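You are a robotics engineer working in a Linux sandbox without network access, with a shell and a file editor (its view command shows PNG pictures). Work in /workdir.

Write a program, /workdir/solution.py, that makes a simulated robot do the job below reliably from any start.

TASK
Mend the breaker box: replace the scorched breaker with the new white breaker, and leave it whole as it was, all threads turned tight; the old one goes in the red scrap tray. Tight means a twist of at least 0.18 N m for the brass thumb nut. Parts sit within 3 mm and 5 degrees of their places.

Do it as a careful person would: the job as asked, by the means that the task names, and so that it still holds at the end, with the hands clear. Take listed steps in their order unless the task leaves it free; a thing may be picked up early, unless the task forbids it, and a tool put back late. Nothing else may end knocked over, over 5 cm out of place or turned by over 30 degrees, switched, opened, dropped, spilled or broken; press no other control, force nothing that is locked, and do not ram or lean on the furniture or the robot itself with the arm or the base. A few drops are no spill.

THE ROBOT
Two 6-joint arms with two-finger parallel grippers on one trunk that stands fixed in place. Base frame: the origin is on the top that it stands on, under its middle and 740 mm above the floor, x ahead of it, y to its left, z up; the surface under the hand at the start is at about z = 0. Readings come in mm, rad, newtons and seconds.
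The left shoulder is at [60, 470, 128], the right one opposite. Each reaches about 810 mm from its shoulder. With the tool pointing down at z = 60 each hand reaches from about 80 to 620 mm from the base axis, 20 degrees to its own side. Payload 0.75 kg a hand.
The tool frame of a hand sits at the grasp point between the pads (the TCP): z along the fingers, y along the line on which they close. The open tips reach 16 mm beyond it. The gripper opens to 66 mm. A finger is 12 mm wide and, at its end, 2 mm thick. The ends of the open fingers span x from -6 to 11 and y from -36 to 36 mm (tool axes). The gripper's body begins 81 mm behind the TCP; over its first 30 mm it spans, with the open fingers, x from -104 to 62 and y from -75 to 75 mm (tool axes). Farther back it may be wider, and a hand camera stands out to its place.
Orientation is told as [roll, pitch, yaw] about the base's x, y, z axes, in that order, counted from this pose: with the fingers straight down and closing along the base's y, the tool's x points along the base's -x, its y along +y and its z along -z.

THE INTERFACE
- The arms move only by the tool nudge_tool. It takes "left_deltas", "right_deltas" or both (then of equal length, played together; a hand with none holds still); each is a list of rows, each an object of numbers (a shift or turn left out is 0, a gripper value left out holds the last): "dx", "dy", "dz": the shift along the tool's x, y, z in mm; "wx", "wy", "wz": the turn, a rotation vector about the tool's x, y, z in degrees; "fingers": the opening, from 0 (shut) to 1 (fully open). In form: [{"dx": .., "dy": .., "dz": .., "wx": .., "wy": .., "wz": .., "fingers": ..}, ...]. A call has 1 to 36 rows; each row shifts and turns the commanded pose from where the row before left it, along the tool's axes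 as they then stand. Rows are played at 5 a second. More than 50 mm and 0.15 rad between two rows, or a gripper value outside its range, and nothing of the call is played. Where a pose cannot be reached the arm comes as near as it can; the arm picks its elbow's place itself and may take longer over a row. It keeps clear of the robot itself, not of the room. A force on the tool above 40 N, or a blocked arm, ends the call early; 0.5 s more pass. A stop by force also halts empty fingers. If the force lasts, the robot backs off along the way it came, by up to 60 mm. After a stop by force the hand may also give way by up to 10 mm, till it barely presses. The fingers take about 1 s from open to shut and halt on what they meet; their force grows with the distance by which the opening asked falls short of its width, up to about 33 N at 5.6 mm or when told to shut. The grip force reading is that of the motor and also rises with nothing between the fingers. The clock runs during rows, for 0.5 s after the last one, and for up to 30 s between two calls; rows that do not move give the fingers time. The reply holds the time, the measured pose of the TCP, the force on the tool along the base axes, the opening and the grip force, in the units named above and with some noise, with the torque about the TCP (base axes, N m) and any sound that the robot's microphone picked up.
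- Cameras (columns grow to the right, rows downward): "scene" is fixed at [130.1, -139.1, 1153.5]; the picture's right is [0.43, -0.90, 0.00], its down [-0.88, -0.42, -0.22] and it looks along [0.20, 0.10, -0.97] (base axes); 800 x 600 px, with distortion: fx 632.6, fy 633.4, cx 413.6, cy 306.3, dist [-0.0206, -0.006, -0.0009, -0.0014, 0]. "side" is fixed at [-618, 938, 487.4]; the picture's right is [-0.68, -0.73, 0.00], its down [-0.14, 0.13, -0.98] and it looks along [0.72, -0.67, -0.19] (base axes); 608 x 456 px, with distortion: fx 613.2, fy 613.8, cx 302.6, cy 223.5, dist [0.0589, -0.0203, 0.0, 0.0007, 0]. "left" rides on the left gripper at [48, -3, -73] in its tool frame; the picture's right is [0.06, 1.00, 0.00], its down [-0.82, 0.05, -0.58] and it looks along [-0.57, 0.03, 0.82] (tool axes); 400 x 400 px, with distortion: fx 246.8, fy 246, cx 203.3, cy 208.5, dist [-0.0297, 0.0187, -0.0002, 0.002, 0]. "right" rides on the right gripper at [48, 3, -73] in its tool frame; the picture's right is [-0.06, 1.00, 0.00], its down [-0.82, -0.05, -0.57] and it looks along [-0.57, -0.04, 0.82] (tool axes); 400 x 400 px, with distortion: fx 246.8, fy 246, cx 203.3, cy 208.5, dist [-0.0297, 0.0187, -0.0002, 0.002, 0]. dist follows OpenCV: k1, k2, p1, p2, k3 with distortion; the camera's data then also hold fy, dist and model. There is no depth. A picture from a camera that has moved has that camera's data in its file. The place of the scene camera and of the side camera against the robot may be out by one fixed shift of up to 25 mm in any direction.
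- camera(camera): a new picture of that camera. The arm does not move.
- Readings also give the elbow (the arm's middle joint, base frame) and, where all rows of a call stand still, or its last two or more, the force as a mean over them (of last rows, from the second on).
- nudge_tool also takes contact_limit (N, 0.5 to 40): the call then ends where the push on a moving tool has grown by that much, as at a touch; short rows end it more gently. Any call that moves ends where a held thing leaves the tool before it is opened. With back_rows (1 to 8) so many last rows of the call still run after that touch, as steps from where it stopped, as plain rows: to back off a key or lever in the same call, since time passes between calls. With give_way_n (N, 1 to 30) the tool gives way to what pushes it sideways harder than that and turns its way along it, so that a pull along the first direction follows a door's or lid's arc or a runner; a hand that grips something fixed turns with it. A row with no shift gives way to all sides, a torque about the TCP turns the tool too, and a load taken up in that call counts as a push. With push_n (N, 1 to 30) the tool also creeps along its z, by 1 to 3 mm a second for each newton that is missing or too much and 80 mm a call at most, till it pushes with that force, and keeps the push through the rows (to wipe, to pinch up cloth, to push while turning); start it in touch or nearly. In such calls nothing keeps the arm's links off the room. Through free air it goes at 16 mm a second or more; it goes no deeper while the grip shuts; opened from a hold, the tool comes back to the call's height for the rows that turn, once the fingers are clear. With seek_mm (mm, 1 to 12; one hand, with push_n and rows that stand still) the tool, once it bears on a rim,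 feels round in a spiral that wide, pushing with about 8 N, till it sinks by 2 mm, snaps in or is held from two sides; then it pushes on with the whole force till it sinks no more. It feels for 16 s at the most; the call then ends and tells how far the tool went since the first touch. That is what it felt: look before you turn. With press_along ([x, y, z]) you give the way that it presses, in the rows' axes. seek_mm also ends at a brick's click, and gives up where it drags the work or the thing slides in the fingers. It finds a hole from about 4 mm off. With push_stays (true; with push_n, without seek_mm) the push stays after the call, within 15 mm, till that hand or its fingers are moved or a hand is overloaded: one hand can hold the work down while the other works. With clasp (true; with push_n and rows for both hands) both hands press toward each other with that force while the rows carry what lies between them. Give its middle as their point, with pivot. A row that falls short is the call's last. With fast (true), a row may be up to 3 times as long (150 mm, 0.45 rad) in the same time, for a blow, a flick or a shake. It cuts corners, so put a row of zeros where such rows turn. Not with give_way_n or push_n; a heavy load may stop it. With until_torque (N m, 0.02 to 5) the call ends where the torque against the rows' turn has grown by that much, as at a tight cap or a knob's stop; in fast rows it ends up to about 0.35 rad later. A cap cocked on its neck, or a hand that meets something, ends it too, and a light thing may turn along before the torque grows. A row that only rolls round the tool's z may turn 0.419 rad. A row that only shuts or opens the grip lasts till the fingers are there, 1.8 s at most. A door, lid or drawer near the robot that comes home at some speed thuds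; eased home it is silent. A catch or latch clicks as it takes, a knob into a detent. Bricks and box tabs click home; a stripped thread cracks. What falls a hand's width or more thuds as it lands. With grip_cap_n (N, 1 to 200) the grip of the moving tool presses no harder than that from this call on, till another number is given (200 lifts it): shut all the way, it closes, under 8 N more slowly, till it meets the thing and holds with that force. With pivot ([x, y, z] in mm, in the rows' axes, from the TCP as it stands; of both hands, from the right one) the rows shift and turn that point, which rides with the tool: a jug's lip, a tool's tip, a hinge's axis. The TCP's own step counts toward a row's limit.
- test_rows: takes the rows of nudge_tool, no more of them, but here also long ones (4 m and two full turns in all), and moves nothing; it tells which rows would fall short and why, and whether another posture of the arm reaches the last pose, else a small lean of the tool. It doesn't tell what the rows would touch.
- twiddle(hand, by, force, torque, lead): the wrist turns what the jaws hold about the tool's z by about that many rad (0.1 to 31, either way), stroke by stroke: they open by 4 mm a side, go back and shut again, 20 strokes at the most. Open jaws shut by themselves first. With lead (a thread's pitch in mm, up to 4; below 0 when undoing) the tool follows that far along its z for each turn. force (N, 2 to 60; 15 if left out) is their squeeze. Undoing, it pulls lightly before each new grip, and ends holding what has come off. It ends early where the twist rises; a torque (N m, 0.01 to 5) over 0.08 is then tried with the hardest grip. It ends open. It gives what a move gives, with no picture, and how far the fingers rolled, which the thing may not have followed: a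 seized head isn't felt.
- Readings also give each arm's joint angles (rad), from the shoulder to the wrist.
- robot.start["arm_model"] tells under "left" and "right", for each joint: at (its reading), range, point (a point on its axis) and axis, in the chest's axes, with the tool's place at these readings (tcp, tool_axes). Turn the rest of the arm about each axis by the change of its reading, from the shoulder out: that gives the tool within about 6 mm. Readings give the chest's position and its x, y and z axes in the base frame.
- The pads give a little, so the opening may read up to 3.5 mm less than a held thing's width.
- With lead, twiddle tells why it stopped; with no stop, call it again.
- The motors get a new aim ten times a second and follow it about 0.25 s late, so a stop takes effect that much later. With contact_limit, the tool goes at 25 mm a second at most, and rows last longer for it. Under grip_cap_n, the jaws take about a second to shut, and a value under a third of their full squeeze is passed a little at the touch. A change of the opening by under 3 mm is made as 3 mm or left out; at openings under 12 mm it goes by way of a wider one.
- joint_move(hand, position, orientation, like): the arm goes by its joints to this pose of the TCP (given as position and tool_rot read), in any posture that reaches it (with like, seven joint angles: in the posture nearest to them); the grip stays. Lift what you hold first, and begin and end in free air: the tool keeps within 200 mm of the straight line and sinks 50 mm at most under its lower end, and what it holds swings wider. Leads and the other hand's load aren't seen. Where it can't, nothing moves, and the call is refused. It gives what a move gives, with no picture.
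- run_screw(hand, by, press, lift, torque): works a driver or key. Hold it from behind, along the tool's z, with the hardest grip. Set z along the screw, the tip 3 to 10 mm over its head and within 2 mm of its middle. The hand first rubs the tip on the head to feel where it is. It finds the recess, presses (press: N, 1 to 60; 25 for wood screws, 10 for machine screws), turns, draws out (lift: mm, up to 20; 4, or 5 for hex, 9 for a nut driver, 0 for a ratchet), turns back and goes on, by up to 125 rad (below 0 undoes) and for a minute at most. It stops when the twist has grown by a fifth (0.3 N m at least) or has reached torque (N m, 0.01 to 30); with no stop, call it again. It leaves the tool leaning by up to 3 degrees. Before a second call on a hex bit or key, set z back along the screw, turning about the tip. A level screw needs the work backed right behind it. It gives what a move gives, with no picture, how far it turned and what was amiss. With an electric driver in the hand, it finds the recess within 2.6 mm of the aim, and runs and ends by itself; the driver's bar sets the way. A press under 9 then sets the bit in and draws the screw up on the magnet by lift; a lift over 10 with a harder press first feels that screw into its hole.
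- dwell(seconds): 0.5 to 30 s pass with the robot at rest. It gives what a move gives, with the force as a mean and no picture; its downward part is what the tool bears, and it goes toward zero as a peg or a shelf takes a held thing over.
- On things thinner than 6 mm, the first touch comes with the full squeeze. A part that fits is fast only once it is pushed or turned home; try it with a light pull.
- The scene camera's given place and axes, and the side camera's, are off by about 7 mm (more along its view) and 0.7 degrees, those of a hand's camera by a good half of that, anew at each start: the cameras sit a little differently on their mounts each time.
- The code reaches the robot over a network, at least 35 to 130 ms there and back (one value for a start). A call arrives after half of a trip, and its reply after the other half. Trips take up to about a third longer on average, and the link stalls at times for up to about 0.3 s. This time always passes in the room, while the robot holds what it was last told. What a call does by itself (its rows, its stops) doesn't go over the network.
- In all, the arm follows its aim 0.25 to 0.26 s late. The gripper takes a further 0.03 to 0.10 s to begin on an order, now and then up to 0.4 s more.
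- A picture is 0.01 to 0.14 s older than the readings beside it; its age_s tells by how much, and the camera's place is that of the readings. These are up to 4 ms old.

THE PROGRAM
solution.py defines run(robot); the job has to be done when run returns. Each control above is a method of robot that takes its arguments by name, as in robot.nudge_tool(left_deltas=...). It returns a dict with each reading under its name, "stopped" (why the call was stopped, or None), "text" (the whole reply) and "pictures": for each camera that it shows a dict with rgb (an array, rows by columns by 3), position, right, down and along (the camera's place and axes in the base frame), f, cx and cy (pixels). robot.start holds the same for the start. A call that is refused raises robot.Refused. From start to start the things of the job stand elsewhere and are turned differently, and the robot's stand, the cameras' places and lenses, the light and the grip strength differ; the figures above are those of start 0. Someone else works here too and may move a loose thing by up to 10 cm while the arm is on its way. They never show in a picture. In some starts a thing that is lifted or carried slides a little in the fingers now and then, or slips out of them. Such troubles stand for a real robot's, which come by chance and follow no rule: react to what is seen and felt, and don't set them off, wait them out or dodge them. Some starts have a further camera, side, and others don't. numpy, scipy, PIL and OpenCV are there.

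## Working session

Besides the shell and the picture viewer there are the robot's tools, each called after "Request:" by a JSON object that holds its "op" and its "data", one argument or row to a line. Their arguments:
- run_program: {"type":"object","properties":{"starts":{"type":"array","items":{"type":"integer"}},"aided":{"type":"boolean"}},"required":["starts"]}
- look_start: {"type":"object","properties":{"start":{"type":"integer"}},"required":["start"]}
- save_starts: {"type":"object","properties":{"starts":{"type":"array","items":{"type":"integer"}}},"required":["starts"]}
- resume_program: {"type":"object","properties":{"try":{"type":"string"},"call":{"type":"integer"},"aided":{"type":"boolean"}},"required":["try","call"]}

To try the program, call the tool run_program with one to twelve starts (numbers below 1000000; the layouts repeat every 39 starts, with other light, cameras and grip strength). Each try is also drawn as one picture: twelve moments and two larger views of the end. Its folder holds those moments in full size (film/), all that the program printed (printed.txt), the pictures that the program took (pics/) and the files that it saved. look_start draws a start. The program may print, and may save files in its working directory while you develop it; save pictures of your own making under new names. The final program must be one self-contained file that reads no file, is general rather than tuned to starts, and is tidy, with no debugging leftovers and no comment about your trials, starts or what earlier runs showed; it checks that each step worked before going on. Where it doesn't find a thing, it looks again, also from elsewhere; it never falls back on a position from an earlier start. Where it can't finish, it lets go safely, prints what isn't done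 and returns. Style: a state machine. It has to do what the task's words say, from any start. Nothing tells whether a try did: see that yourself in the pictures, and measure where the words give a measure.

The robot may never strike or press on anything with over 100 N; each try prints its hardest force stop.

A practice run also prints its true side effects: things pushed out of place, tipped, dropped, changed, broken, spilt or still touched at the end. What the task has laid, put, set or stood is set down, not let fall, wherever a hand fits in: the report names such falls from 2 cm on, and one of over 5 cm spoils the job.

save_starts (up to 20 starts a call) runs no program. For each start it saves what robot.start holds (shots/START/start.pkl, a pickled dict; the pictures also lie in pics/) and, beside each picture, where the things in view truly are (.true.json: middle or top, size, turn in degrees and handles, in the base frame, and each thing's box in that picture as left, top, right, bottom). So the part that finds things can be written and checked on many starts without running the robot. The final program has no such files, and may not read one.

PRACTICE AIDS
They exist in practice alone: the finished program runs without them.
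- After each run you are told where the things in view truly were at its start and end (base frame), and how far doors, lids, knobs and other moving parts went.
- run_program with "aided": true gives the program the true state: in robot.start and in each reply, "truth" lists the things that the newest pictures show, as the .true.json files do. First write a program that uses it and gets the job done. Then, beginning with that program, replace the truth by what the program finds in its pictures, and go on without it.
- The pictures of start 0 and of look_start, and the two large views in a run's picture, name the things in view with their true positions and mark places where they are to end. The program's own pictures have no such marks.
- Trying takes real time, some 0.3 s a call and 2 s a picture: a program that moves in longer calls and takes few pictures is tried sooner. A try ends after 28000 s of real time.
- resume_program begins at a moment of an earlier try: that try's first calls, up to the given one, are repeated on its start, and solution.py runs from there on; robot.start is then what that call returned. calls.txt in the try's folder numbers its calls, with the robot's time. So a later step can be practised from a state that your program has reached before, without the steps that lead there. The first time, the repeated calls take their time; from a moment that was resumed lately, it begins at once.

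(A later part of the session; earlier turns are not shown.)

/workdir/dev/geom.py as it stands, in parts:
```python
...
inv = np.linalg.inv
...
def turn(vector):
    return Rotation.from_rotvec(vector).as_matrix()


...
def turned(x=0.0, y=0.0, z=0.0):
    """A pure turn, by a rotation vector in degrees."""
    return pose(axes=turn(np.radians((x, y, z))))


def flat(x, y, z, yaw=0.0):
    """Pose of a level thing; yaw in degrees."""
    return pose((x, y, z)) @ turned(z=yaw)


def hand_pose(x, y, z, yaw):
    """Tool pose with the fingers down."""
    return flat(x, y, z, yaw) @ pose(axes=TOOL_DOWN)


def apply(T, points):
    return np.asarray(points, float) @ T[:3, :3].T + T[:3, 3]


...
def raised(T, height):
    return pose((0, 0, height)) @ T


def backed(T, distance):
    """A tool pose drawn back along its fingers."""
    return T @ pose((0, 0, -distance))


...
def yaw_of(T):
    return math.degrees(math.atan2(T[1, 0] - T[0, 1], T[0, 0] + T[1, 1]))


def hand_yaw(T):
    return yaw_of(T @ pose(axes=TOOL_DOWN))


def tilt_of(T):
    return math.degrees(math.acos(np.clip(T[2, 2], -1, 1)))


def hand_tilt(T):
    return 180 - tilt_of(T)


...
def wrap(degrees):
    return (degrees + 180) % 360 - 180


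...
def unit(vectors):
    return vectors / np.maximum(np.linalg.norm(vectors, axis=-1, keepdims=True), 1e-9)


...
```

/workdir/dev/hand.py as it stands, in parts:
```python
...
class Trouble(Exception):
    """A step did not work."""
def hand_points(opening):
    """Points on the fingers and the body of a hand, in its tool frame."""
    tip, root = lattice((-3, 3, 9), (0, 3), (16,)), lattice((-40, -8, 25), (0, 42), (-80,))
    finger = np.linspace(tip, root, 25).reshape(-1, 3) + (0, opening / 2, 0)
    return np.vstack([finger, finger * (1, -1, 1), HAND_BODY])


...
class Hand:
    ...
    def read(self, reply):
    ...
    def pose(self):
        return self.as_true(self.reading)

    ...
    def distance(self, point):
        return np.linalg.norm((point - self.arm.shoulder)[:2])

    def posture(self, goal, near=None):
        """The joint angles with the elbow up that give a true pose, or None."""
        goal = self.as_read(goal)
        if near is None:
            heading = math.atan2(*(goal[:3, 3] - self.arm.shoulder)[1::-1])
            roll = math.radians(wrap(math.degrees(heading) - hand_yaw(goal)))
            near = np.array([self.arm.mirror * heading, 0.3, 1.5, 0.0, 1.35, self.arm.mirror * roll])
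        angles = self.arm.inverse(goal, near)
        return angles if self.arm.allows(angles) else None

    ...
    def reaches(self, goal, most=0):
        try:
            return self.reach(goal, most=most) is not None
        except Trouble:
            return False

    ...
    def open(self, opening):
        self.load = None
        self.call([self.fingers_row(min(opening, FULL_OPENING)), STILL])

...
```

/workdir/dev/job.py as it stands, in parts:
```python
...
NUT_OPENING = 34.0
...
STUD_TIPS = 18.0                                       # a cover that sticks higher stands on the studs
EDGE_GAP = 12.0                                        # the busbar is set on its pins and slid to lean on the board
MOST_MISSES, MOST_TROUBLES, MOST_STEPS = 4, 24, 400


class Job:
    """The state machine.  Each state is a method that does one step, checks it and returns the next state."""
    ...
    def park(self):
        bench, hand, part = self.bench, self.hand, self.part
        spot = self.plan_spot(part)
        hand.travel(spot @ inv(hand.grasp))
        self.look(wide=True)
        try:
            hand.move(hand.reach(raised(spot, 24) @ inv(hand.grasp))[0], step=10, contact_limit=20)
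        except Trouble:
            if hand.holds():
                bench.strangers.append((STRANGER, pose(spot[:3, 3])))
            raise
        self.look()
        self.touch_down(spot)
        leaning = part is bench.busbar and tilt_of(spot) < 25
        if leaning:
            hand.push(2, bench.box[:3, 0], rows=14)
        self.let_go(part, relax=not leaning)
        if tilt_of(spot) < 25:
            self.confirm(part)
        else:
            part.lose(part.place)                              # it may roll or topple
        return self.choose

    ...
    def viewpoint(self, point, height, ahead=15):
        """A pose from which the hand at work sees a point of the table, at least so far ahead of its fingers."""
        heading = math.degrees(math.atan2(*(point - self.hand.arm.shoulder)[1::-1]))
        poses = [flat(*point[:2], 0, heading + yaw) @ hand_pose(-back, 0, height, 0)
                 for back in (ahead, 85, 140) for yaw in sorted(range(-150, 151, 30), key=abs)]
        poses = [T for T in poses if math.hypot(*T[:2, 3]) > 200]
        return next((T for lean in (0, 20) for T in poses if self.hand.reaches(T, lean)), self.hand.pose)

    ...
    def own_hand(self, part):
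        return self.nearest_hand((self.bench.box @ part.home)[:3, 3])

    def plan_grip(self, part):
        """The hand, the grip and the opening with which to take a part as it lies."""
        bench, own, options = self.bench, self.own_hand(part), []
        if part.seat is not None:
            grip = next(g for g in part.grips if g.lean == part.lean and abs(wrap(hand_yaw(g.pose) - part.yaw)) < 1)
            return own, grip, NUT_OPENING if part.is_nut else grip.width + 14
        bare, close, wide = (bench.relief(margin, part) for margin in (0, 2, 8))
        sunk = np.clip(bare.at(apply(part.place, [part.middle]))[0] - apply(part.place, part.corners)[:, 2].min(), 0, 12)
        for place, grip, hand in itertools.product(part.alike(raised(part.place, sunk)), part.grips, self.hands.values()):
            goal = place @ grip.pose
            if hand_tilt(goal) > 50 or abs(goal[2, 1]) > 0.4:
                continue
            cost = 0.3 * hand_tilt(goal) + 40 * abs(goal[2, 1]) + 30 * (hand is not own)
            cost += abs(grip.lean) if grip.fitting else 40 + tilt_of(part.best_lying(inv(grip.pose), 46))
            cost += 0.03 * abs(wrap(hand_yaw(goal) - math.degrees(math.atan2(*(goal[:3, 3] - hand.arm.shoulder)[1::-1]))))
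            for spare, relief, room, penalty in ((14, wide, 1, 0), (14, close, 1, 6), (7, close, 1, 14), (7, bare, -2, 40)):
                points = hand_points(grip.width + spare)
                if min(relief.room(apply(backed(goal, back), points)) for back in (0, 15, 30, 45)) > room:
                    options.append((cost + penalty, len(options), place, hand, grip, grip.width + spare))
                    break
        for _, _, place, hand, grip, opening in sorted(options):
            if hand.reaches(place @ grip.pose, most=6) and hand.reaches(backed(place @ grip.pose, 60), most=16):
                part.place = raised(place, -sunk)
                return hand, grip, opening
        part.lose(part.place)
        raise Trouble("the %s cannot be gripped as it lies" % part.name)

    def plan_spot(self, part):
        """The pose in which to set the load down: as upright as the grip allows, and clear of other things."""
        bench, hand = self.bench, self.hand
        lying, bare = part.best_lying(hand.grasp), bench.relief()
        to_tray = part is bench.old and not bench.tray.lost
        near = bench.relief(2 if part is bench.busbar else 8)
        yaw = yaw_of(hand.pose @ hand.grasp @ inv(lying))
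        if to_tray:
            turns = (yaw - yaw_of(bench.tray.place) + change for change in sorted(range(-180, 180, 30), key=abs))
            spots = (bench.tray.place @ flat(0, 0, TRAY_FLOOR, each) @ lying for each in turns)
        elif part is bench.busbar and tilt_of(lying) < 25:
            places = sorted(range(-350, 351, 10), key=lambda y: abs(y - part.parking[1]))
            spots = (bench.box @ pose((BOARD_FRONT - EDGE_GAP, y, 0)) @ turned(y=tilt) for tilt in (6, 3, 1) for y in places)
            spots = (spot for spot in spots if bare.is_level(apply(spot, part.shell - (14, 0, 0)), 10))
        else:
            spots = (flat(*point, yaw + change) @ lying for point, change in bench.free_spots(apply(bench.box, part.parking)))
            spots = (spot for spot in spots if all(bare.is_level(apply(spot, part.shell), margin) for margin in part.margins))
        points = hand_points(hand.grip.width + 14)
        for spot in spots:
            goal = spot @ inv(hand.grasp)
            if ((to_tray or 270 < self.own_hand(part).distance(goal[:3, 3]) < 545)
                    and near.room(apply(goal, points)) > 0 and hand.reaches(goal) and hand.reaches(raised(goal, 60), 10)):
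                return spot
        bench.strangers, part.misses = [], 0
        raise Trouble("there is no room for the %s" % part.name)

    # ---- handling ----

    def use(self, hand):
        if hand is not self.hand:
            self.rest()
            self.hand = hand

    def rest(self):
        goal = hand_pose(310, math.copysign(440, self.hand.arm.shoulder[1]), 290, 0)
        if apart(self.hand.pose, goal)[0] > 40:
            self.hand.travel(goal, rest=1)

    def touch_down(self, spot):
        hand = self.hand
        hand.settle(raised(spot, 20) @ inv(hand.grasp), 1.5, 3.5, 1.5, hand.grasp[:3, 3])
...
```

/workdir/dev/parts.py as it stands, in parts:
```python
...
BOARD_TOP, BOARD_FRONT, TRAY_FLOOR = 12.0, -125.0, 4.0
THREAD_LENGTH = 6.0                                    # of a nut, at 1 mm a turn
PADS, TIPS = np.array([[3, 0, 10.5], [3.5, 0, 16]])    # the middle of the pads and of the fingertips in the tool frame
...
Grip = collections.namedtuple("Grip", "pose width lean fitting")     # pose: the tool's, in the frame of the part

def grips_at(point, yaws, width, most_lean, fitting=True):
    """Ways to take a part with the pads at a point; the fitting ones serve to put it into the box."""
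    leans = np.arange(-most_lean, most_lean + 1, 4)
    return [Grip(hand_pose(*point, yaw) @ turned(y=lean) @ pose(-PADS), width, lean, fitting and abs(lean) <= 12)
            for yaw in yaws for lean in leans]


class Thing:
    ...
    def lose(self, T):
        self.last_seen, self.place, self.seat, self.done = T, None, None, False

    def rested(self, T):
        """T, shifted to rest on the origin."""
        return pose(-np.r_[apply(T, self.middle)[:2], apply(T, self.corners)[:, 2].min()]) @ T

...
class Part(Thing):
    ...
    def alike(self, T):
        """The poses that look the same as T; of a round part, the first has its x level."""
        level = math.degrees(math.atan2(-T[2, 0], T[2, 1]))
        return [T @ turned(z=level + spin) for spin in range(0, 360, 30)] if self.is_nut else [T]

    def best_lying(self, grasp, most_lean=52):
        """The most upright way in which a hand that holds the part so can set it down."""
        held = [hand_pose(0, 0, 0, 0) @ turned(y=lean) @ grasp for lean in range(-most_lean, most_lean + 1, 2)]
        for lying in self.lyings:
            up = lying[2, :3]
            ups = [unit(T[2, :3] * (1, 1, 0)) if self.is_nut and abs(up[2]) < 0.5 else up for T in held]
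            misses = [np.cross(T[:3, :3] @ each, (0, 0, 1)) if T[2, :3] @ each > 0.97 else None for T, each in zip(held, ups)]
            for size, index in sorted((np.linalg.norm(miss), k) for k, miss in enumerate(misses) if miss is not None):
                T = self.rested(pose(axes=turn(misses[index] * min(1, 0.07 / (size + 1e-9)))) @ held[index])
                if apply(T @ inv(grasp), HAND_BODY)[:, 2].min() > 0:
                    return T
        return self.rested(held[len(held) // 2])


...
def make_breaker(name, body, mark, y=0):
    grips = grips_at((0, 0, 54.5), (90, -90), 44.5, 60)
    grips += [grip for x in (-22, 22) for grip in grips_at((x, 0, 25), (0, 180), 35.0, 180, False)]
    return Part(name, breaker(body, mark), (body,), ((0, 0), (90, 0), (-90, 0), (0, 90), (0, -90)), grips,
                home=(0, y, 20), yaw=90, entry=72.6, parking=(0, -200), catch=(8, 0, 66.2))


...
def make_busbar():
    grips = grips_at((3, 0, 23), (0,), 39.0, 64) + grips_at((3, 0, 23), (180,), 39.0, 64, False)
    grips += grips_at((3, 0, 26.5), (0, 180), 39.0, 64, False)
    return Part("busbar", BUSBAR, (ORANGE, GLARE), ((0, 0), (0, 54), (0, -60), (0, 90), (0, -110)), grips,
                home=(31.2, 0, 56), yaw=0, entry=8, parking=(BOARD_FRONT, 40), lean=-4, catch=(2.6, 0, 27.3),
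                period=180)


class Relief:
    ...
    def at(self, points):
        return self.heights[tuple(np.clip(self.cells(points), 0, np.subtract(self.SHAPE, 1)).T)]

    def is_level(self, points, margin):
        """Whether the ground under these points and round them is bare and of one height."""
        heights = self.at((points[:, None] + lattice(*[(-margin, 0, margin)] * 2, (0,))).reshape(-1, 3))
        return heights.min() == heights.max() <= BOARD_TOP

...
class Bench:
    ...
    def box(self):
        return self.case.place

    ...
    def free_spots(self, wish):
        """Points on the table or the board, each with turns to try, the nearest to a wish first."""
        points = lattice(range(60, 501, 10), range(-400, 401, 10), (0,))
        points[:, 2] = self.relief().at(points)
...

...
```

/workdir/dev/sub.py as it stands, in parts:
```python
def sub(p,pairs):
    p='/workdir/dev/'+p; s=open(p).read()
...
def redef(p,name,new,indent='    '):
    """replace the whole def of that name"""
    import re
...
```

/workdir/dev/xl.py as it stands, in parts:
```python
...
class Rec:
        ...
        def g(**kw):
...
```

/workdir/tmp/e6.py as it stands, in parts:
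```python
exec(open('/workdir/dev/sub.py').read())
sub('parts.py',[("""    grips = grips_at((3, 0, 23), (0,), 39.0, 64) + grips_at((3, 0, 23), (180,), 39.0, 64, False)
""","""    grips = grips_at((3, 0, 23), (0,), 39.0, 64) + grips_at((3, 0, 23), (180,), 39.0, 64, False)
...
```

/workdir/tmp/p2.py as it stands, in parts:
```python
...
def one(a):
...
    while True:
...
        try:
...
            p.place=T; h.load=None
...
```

```bash
cd /workdir; python3 - <<'Q'
exec(open('dev/sub.py').read())
sub('parts.py',[('''def grips_at(point, yaws, width, most_lean, fitting=True):
    """Ways to take a part with the pads at a point; the fitting ones serve to put it into the box."""
    leans = np.arange(-most_lean, most_lean + 1, 4)
    return [Grip(hand_pose(*point, yaw) @ turned(y=lean) @ pose(-PADS), width, lean, fitting and abs(lean) <= 12)
            for yaw in yaws for lean in leans]
''','''def grips_at(point, yaws, width, most_lean, fitting=True, short=0):
    """Ways to take a part with the pads at a point, or so far short of it; the fitting ones serve to put it into the box."""
    return [Grip(backed(hand_pose(*point, yaw) @ turned(y=lean) @ pose(-PADS), short), width, lean, fitting and abs(lean) <= 12)
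            for yaw in yaws for lean in range(-most_lean, most_lean + 1, 4)]
'''),
("grips_at((0, 0, 54.5), (90, -90), 44.5, 60)","grips_at((0, 0, 54.5), (90, -90), 44.5, 92)"),
("    grips += grips_at((3, 0, 26.5), (0, 180), 39.0, 64, False)\n","    grips += grips_at((3, 0, 22), (0, 180), 39.0, 112, False, short=3.5)\n")])
redef('parts.py','best_lying','''
    def lyings_from(self, grasp, most_lean=52):
        """The ways in which a hand that holds the part so can set it down, the most upright first."""
        held = [hand_pose(0, 0, 0, 0) @ turned(y=lean) @ grasp for lean in range(-most_lean, most_lean + 1, 2)]
        points = apply(inv(grasp), hand_points(0))
        for lying in self.lyings:
            up = lying[2, :3]
            ups = [unit(T[2, :3] * (1, 1, 0)) if self.is_nut and abs(up[2]) < 0.5 else up for T in held]
            misses = [np.cross(T[:3, :3] @ each, (0, 0, 1)) if T[2, :3] @ each > 0.97 else None for T, each in zip(held, ups)]
            for size, index in sorted((np.linalg.norm(miss), k) for k, miss in enumerate(misses) if miss is not None):
                T = self.rested(pose(axes=turn(misses[index] * min(1, 0.07 / (size + 1e-9)))) @ held[index])
                if apply(T, points)[:, 2].min() > -GRAZE:
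                    yield T
                    break
        yield self.rested(held[len(held) // 2])

    @functools.cached_property
    def efforts(self):
        """For each grip, a measure of how much is left to do before the part can go into the box."""
        return [abs(grip.lean) if grip.fitting else 40 + tilt_of(next(self.lyings_from(inv(grip.pose), 46)))
                for grip in self.grips]
''')
sub('parts.py',[("THREAD_LENGTH = 6.0 ","GRAZE = 1.5                                            # so far the fingertips may be planned to go into the ground\nTHREAD_LENGTH = 6.0 ")])
redef('job.py','plan_grip','''
    def plan_grip(self, part):
        """The hand, the grip and the opening with which to take a part."""
        if part.seat is not None:
            grip = next(g for g in part.grips if g.lean == part.lean and abs(wrap(hand_yaw(g.pose) - part.yaw)) < 1)
            return self.own_hand(part), grip, NUT_OPENING if part.is_nut else grip.width + 14
        best = self.best_grip(part, part.place)
        if best is None:
            part.lose(part.place)
            raise Trouble("the %s cannot be gripped as it lies" % part.name)
        part.place = best.place
        return best.hand, best.grip, best.opening

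    def best_grip(self, part, lies):
        """The best way to take a part that lies so, or None."""
        own, options = self.own_hand(part), []
        bare, close, wide = (self.bench.relief(margin, part) for margin in (0, 2, 8))
        sunk = np.clip(bare.at(apply(lies, [part.middle]))[0] - apply(lies, part.corners)[:, 2].min(), 0, 12)
        for place, (grip, effort) in itertools.product(part.alike(lies), zip(part.grips, part.efforts)):
            goal = raised(place, sunk) @ grip.pose
            if hand_tilt(goal) > 50 or abs(goal[2, 1]) > 0.4:
                continue
            for spare, relief, room, penalty in ((14, wide, 1, 0), (14, close, 1, 6), (7, close, 1, 14), (7, bare, -GRAZE, 40)):
                points = hand_points(grip.width + spare)
                if min(relief.room(apply(backed(goal, back), points)) for back in (0, 15, 30, 45)) > room:
                    for hand in self.hands.values():
                        cost = effort + penalty + 0.3 * hand_tilt(goal) + 40 * abs(goal[2, 1]) + 30 * (hand is not own)
                        cost += 0.03 * abs(wrap(hand_yaw(goal) - hand.heading(goal[:3, 3])))
                        options.append((cost, goal, Hold(hand, grip, grip.width + spare, place, effort)))
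                    break
        for _, goal, hold in sorted(options, key=lambda option: option[0]):
            if hold.hand.reaches(goal, most=6) and hold.hand.reaches(backed(goal, 60), most=16):
                return hold
        return None
''')
redef('job.py','plan_spot','''
    def plan_spot(self, part):
        """The pose in which to set the load down: upright if the grip allows, else so that the next grip is a better one."""
        hand, near = self.hand, self.bench.relief(2 if part is self.bench.busbar else 8)
        to_tray = part is self.bench.old and not self.bench.tray.lost
        points, second_best = hand_points(hand.grip.width + 14), None

        def feasible(spot):
            goal = spot @ inv(hand.grasp)
            return ((to_tray or 270 < self.own_hand(part).distance(goal[:3, 3]) < 545) and hand_tilt(goal) < 54
                    and near.room(apply(goal, points)) > -GRAZE and hand.reaches(goal) and hand.reaches(raised(goal, 60), 10))

        for spots in self.tray_spots(part) if to_tray else self.parking_spots(part):
            for spot in itertools.islice(filter(feasible, spots), 40):
                if to_tray or tilt_of(spot) < 20:
                    return spot
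                following = self.best_grip(part, spot)
                if following is not None and following.effort < 35 + tilt_of(spot):
                    return spot
                second_best = spot if second_best is None else second_best
        if second_best is None:
            self.bench.strangers, part.misses = [], 0
            raise Trouble("there is no room for the %s" % part.name)
        return second_best

    def tray_spots(self, part):
        """For each way that the load can lie, its poses in the tray."""
        hand, tray = self.hand, self.bench.tray.place
        for lying in part.lyings_from(hand.grasp):
            yaw = yaw_of(hand.pose @ hand.grasp @ inv(lying)) - yaw_of(tray)
            yield [tray @ flat(0, 0, TRAY_FLOOR, yaw + change) @ lying for change in sorted(range(-180, 180, 30), key=abs)]

    def parking_spots(self, part):
        """For each way that the load can lie, its poses on bare ground.  The busbar stands only if it leans on the board."""
        bench, hand, bare = self.bench, self.hand, self.bench.relief()
        if part is bench.busbar:
            places = sorted(range(-350, 351, 10), key=lambda y: abs(y - part.parking[1]))
            for tilt, yaw in ((6, 0), (3, 0), (1, 0), *itertools.product((15, 24, 34), (0, 180))):
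                lying = raised(turned(y=tilt, ) @ turned(z=yaw), 0)
                spots = (bench.box @ pose((BOARD_FRONT - EDGE_GAP - 0.2 * tilt, y, 0)) @ lying for y in places)
                yield (spot for spot in spots if bare.is_level(apply(spot, part.shell) - 28 * bench.box[:3, 0], 10))
        for lying in part.lyings_from(hand.grasp):
            if part is not bench.busbar or tilt_of(lying) > 40:
                yaw = yaw_of(hand.pose @ hand.grasp @ inv(lying))
                spots = (flat(*point, yaw + change) @ lying for point, change in bench.free_spots(apply(bench.box, part.parking)))
                yield (spot for spot in spots if all(bare.is_level(apply(spot, part.shell), margin) for margin in part.margins))
''')
sub('job.py',[("raised(turned(y=tilt, ) @ turned(z=yaw), 0)","turned(y=tilt) @ turned(z=yaw)"),
("EDGE_GAP = 12.0 ","EDGE_GAP = 11.0 "),
("""MOST_MISSES, MOST_TROUBLES, MOST_STEPS = 4, 24, 400
""","""MOST_MISSES, MOST_TROUBLES, MOST_STEPS = 4, 24, 400

Hold = collections.namedtuple("Hold", "hand grip opening place effort")      # a way to take a part that lies at a place
"""),
("        heading = math.degrees(math.atan2(*(point - self.hand.arm.shoulder)[1::-1]))\n        poses = [flat(*point[:2], 0, heading + yaw)","        poses = [flat(*point[:2], 0, self.hand.heading(point) + yaw)"),
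("leaning = part is bench.busbar and tilt_of(spot) < 25","leaning = part is bench.busbar and tilt_of(spot) < 40"),
("        if tilt_of(spot) < 25:\n            self.confirm","        if leaning or tilt_of(spot) < 25:\n            self.confirm")])
sub('hand.py',[("    def posture(self","""    def heading(self, point):
        return math.degrees(math.atan2(*(point - self.arm.shoulder)[1::-1]))

    def posture(self"""),
("""            heading = math.atan2(*(goal[:3, 3] - self.arm.shoulder)[1::-1])
            roll = math.radians(wrap(math.degrees(heading) - hand_yaw(goal)))
            near = np.array([self.arm.mirror * heading, 0.3, 1.5, 0.0, 1.35, self.arm.mirror * roll])
""","""            heading = self.heading(goal[:3, 3])
            swing, roll = self.arm.mirror * np.radians((heading, wrap(heading - hand_yaw(goal))))
            near = np.array([swing, 0.3, 1.5, 0.0, 1.35, roll])
""")])
Q
sed -i "s/if tilt_of(T)>25:/if tilt_of(T)>(40 if name=='busbar' else 25):/; s/            T=j.plan_spot(p); s+=' >%d'%tilt_of(T)/            t0=time.process_time(); T=j.plan_spot(p); s+=' >%d(h%d y%d %.0fs)'%(tilt_of(T),hand_tilt(T@g.pose),yaw_of(T),time.process_time()-t0)\n            if name=='busbar' and tilt_of(T)<40: T=pose((4,0,0))@T/" tmp/p2.py; time python3 tmp/p2.py busbar 9 v | tail -42 | cut -c1-170
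```

```text
busbar 0 at [212 -95  12] yaw -4: r0F
busbar 54 at [127  50   0] yaw -8: r-48 >6(h42 y0 0s) r0F
busbar 54 at [219  58  12] yaw -10: r48 >34(h14 y0 0s) r-32 >6(h26 y0 0s) r0F
busbar 54 at [154 -13   0] yaw 3: r-48 >5(h41 y0 0s) r0F
busbar 54 at [219  62  12] yaw 7: r48 >34(h14 y0 0s) r-32 >6(h26 y0 0s) r0F
busbar 54 at [154  50   0] yaw -2: r-48 >6(h42 y0 0s) r0F
busbar 54 at [122 -27   0] yaw -6: r-48 >5(h41 y0 0s) r0F
busbar 54 at [142  -7   0] yaw -0: r-48 >6(h42 y0 0s) r0F
busbar 54 at [142  60   0] yaw 32: r-48 >6(h42 y0 0s) r0F
busbar 54 at [125 -29   0] yaw -18: r48 >33(h13 y0 0s) r-32 >5(h26 y0 0s) r0F
busbar 60 at [127  50   0] yaw -8: r56 >34(h21 y179 0s) r12F
busbar 60 at [219  58  12] yaw -10: r12F
busbar 60 at [154 -13   0] yaw 3: r48 >33(h13 y179 0s) r12F
busbar 60 at [219  62  12] yaw 7: r12F
busbar 60 at [154  50   0] yaw -2: r48 >34(h14 y179 0s) r12F
busbar 60 at [122 -27   0] yaw -6: r56 >33(h21 y179 0s) r12F
busbar 60 at [142  -7   0] yaw -0: r48 >34(h14 y179 0s) r12F
busbar 60 at [142  60   0] yaw 32: r48 >34(h14 y179 0s) r12F
busbar 60 at [125 -29   0] yaw -18: r52 >33(h17 y179 0s) r12F
busbar 90 at [127  50   0] yaw -8: r-88 >54(h34 y-8 0s) r-48 >6(h42 y0 0s) r0F
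busbar 90 at [219  58  12] yaw -10: r92 >53(h37 y-70 0s) r48 >34(h14 y0 0s) r-32 >6(h26 y0 0s) r0F
busbar 90 at [154 -13   0] yaw 3: r-88 >54(h34 y3 0s) r-48 >5(h41 y0 0s) r0F
busbar 90 at [219  62  12] yaw 7: r92 >53(h37 y-83 1s) r48 >34(h14 y0 0s) r-32 >6(h26 y0 0s) r0F
busbar 90 at [154  50   0] yaw -2: r-88 >54(h34 y-1 0s) r-48 >6(h42 y0 0s) r0F
busbar 90 at [122 -27   0] yaw -6: r-88 >54(h34 y-6 0s) r-48 >5(h41 y0 0s) r0F
busbar 90 at [142  -7   0] yaw -0: r-88 >54(h34 y0 0s) r-48 >6(h42 y0 0s) r0F
busbar 90 at [225  60  12] yaw -7: r92 >53(h37 y-67 0s) r52 >34(h18 y0 0s) r-32 >6(h26 y0 0s) r0F
busbar 90 at [125 -29   0] yaw -18: r-88 >54(h34 y11 0s) r-48 >5(h41 y0 0s) r0F
busbar 110 at [127  50   0] yaw -8: r108 >61(h46 y-98 2s) r-52 >15(h37 y179 0s) r0F
busbar 110 at [219  58  12] yaw -10: r-108 >60(h48 y-10 0s) r56 >34(h21 y179 0s) r12F
busbar 110 at [154 -13   0] yaw 3: r104 >59(h44 y3 2s) r12F
busbar 110 at [219  62  12] yaw 7: r104 >59(h44 y-113 3s) r-52 >15(h37 y179 0s) r0F
busbar 110 at [154  50   0] yaw -2: r104 >59(h44 y-61 4s) r48 >34(h14 y179 0s) r12F
busbar 110 at [122 -27   0] yaw -6: r108 >61(h46 y-6 1s) r12F
busbar 110 at [142  -7   0] yaw -0: r104 >59(h44 y-90 2s) r-52 >15(h37 y179 0s) r0F
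busbar 110 at [142  60   0] yaw 32: r104 >59(h44 y-57 6s) r48 >34(h14 y179 0s) r12F
busbar 110 at [125 -29   0] yaw -18: r104 >59(h44 y-78 2s) r-48 >14(h32 y179 0s) r0F
('busbar', 0) 000000100
('busbar', 1) 121211112
('busbar', 2) 101011111
('busbar', 3) 232322232
('busbar', 4) 221221222
real	0m34.794s
user	1m2.710s
sys	0m0.885s
```

```bash
cd /workdir; wc -l dev/*.py; cat dev/bx.sh; cat tmp/p2.py
```

```text
    59 dev/dv.py
   103 dev/geom.py
   383 dev/hand.py
    16 dev/head.py
   719 dev/job.py
    10 dev/lg.py
    13 dev/mont.py
   350 dev/parts.py
    13 dev/sub.py
   383 dev/vis.py
   111 dev/xl.py
  2160 total
#!/bin/bash
# dev build:  [X=extra.py] bx.sh [run state[#k] [then]]
cd /workdir; (cat dev/head.py dev/geom.py; echo; echo; cat dev/vis.py; echo; echo; cat dev/hand.py; echo; echo; cat dev/parts.py; echo; echo; cat dev/job.py dev/xl.py; python3 - $1 $2 $3 <<'Q'
import sys,pickle,base64
a=sys.argv[1:]
if a:
    nm,_,k=a[1].partition('#')
    m=[m for m in pickle.load(open('runs/%s/marks.pkl'%a[0],'rb')) if m[0]==nm][int(k or 0)]
    print('RESUME=%r'%base64.b64encode(pickle.dumps((m[0].split(':')[0],)+m[1:]))); print('THEN=%r'%(a[2] if len(a)>2 else None)); print('resume',a[0],'call',m[1],file=sys.stderr)
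else: print('RESUME=None')
Q
[ -n "$X" ] && cat $X) > solution.py; python3 -m py_compile solution.py
# planning harness: from any lying to a fitting grip
import os; os.environ['OMP_NUM_THREADS']='1'; os.environ['OPENBLAS_NUM_THREADS']='1'
exec(open('/workdir/dev/dv.py').read())
import multiprocessing as mp,collections
def one(a):
    name,li,seed=a; rng=np.random.default_rng(seed); run=('029_start121','029_start120','029_start108')[seed%3]
    j,_=revive(run,'take:busbar#-1' if name in('busbar','scorched','new') else 'take:cover#-1'); b=j.bench
    p=next(t for t in b.parts if t.name.split()[0]==name); p.seat=None; p.place=None; p.done=False
    if name=='scorched': b.new.seat=None; b.new.place=flat(360,200,12); b.new.done=False
    rel=b.relief(); home=apply(b.box,p.parking); 
    while True:
        c=b.box[:3,3]+rng.uniform()*(home-b.box[:3,3])+rng.normal(0,50,3); c[2]=rel.at(c[None])[0]
        T=flat(*c,rng.normal(0,35) if name=='busbar' else rng.uniform(0,360))@p.lyings[li]
        if rel.is_level(apply(T,p.shell),3) and c[0]>60: break
    p.place=T; s='%s %d at %s yaw %.0f:'%(name,round(tilt_of(T)),c.round().astype(int),yaw_of(T@inv(p.lyings[li])))
    for n in range(5):
        try:
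            h,g,o=j.plan_grip(p); j.hand=h; h.reading=h.as_read(p.place@g.pose); h.load,h.grip,h.grasp=p,g,inv(g.pose); p.place=None
            s+=' %s%d%s'%(h.side[0],g.lean,'F'*int(g.fitting))
            if g.fitting and h is j.own_hand(p) and p is not b.old: return n,s
            t0=time.process_time(); T=j.plan_spot(p); s+=' >%d(h%d y%d %.0fs)'%(tilt_of(T),hand_tilt(T@g.pose),yaw_of(T),time.process_time()-t0)
            if name=='busbar' and tilt_of(T)<40: T=pose((4,0,0))@T
            if p is b.old: return n,s
            if tilt_of(T)>(40 if name=='busbar' else 25):
                up=T[2,:3]; r=math.hypot(*up[:2])
                best=max(p.lyings,key=lambda L:L[2,2]*up[2]+(math.hypot(*L[2,:2])*r if p.is_nut else L[2,:2]@up[:2]))
                u=best[2,:3] if not p.is_nut else np.r_[up[:2]/max(r,1e-9)*math.hypot(*best[2,:2]),best[2,2]]
                w=T[:3,:3]@u; ax=np.cross(w,(0,0,1)); R=turn(unit(ax)*math.acos(np.clip(w[2],-1,1)))@T[:3,:3]; m=apply(T,p.middle)
                T=pose((*m[:2],b.relief().at(m[None])[0]))@p.rested(pose(axes=R))
            p.place=T; h.load=None
        except Trouble as e: return 9,s+' '+str(e)
    return 8,s+' LOOP'
names=sys.argv[1].split(','); B=Bench(); N=int(sys.argv[2])
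A=[(n,li,k) for n in names for li in range(len(next(t for t in B.parts if t.name.split()[0]==n).lyings)) for k in range(N)]
R=mp.Pool(2).map(one,A,1); C=collections.defaultdict(list)
for a,(n,s) in zip(A,R):
    C[a[:2]].append(n)
    if n>=8 or len(sys.argv)>3: print(s)
for k,v in C.items(): print(k,''.join(map(str,v)))
```

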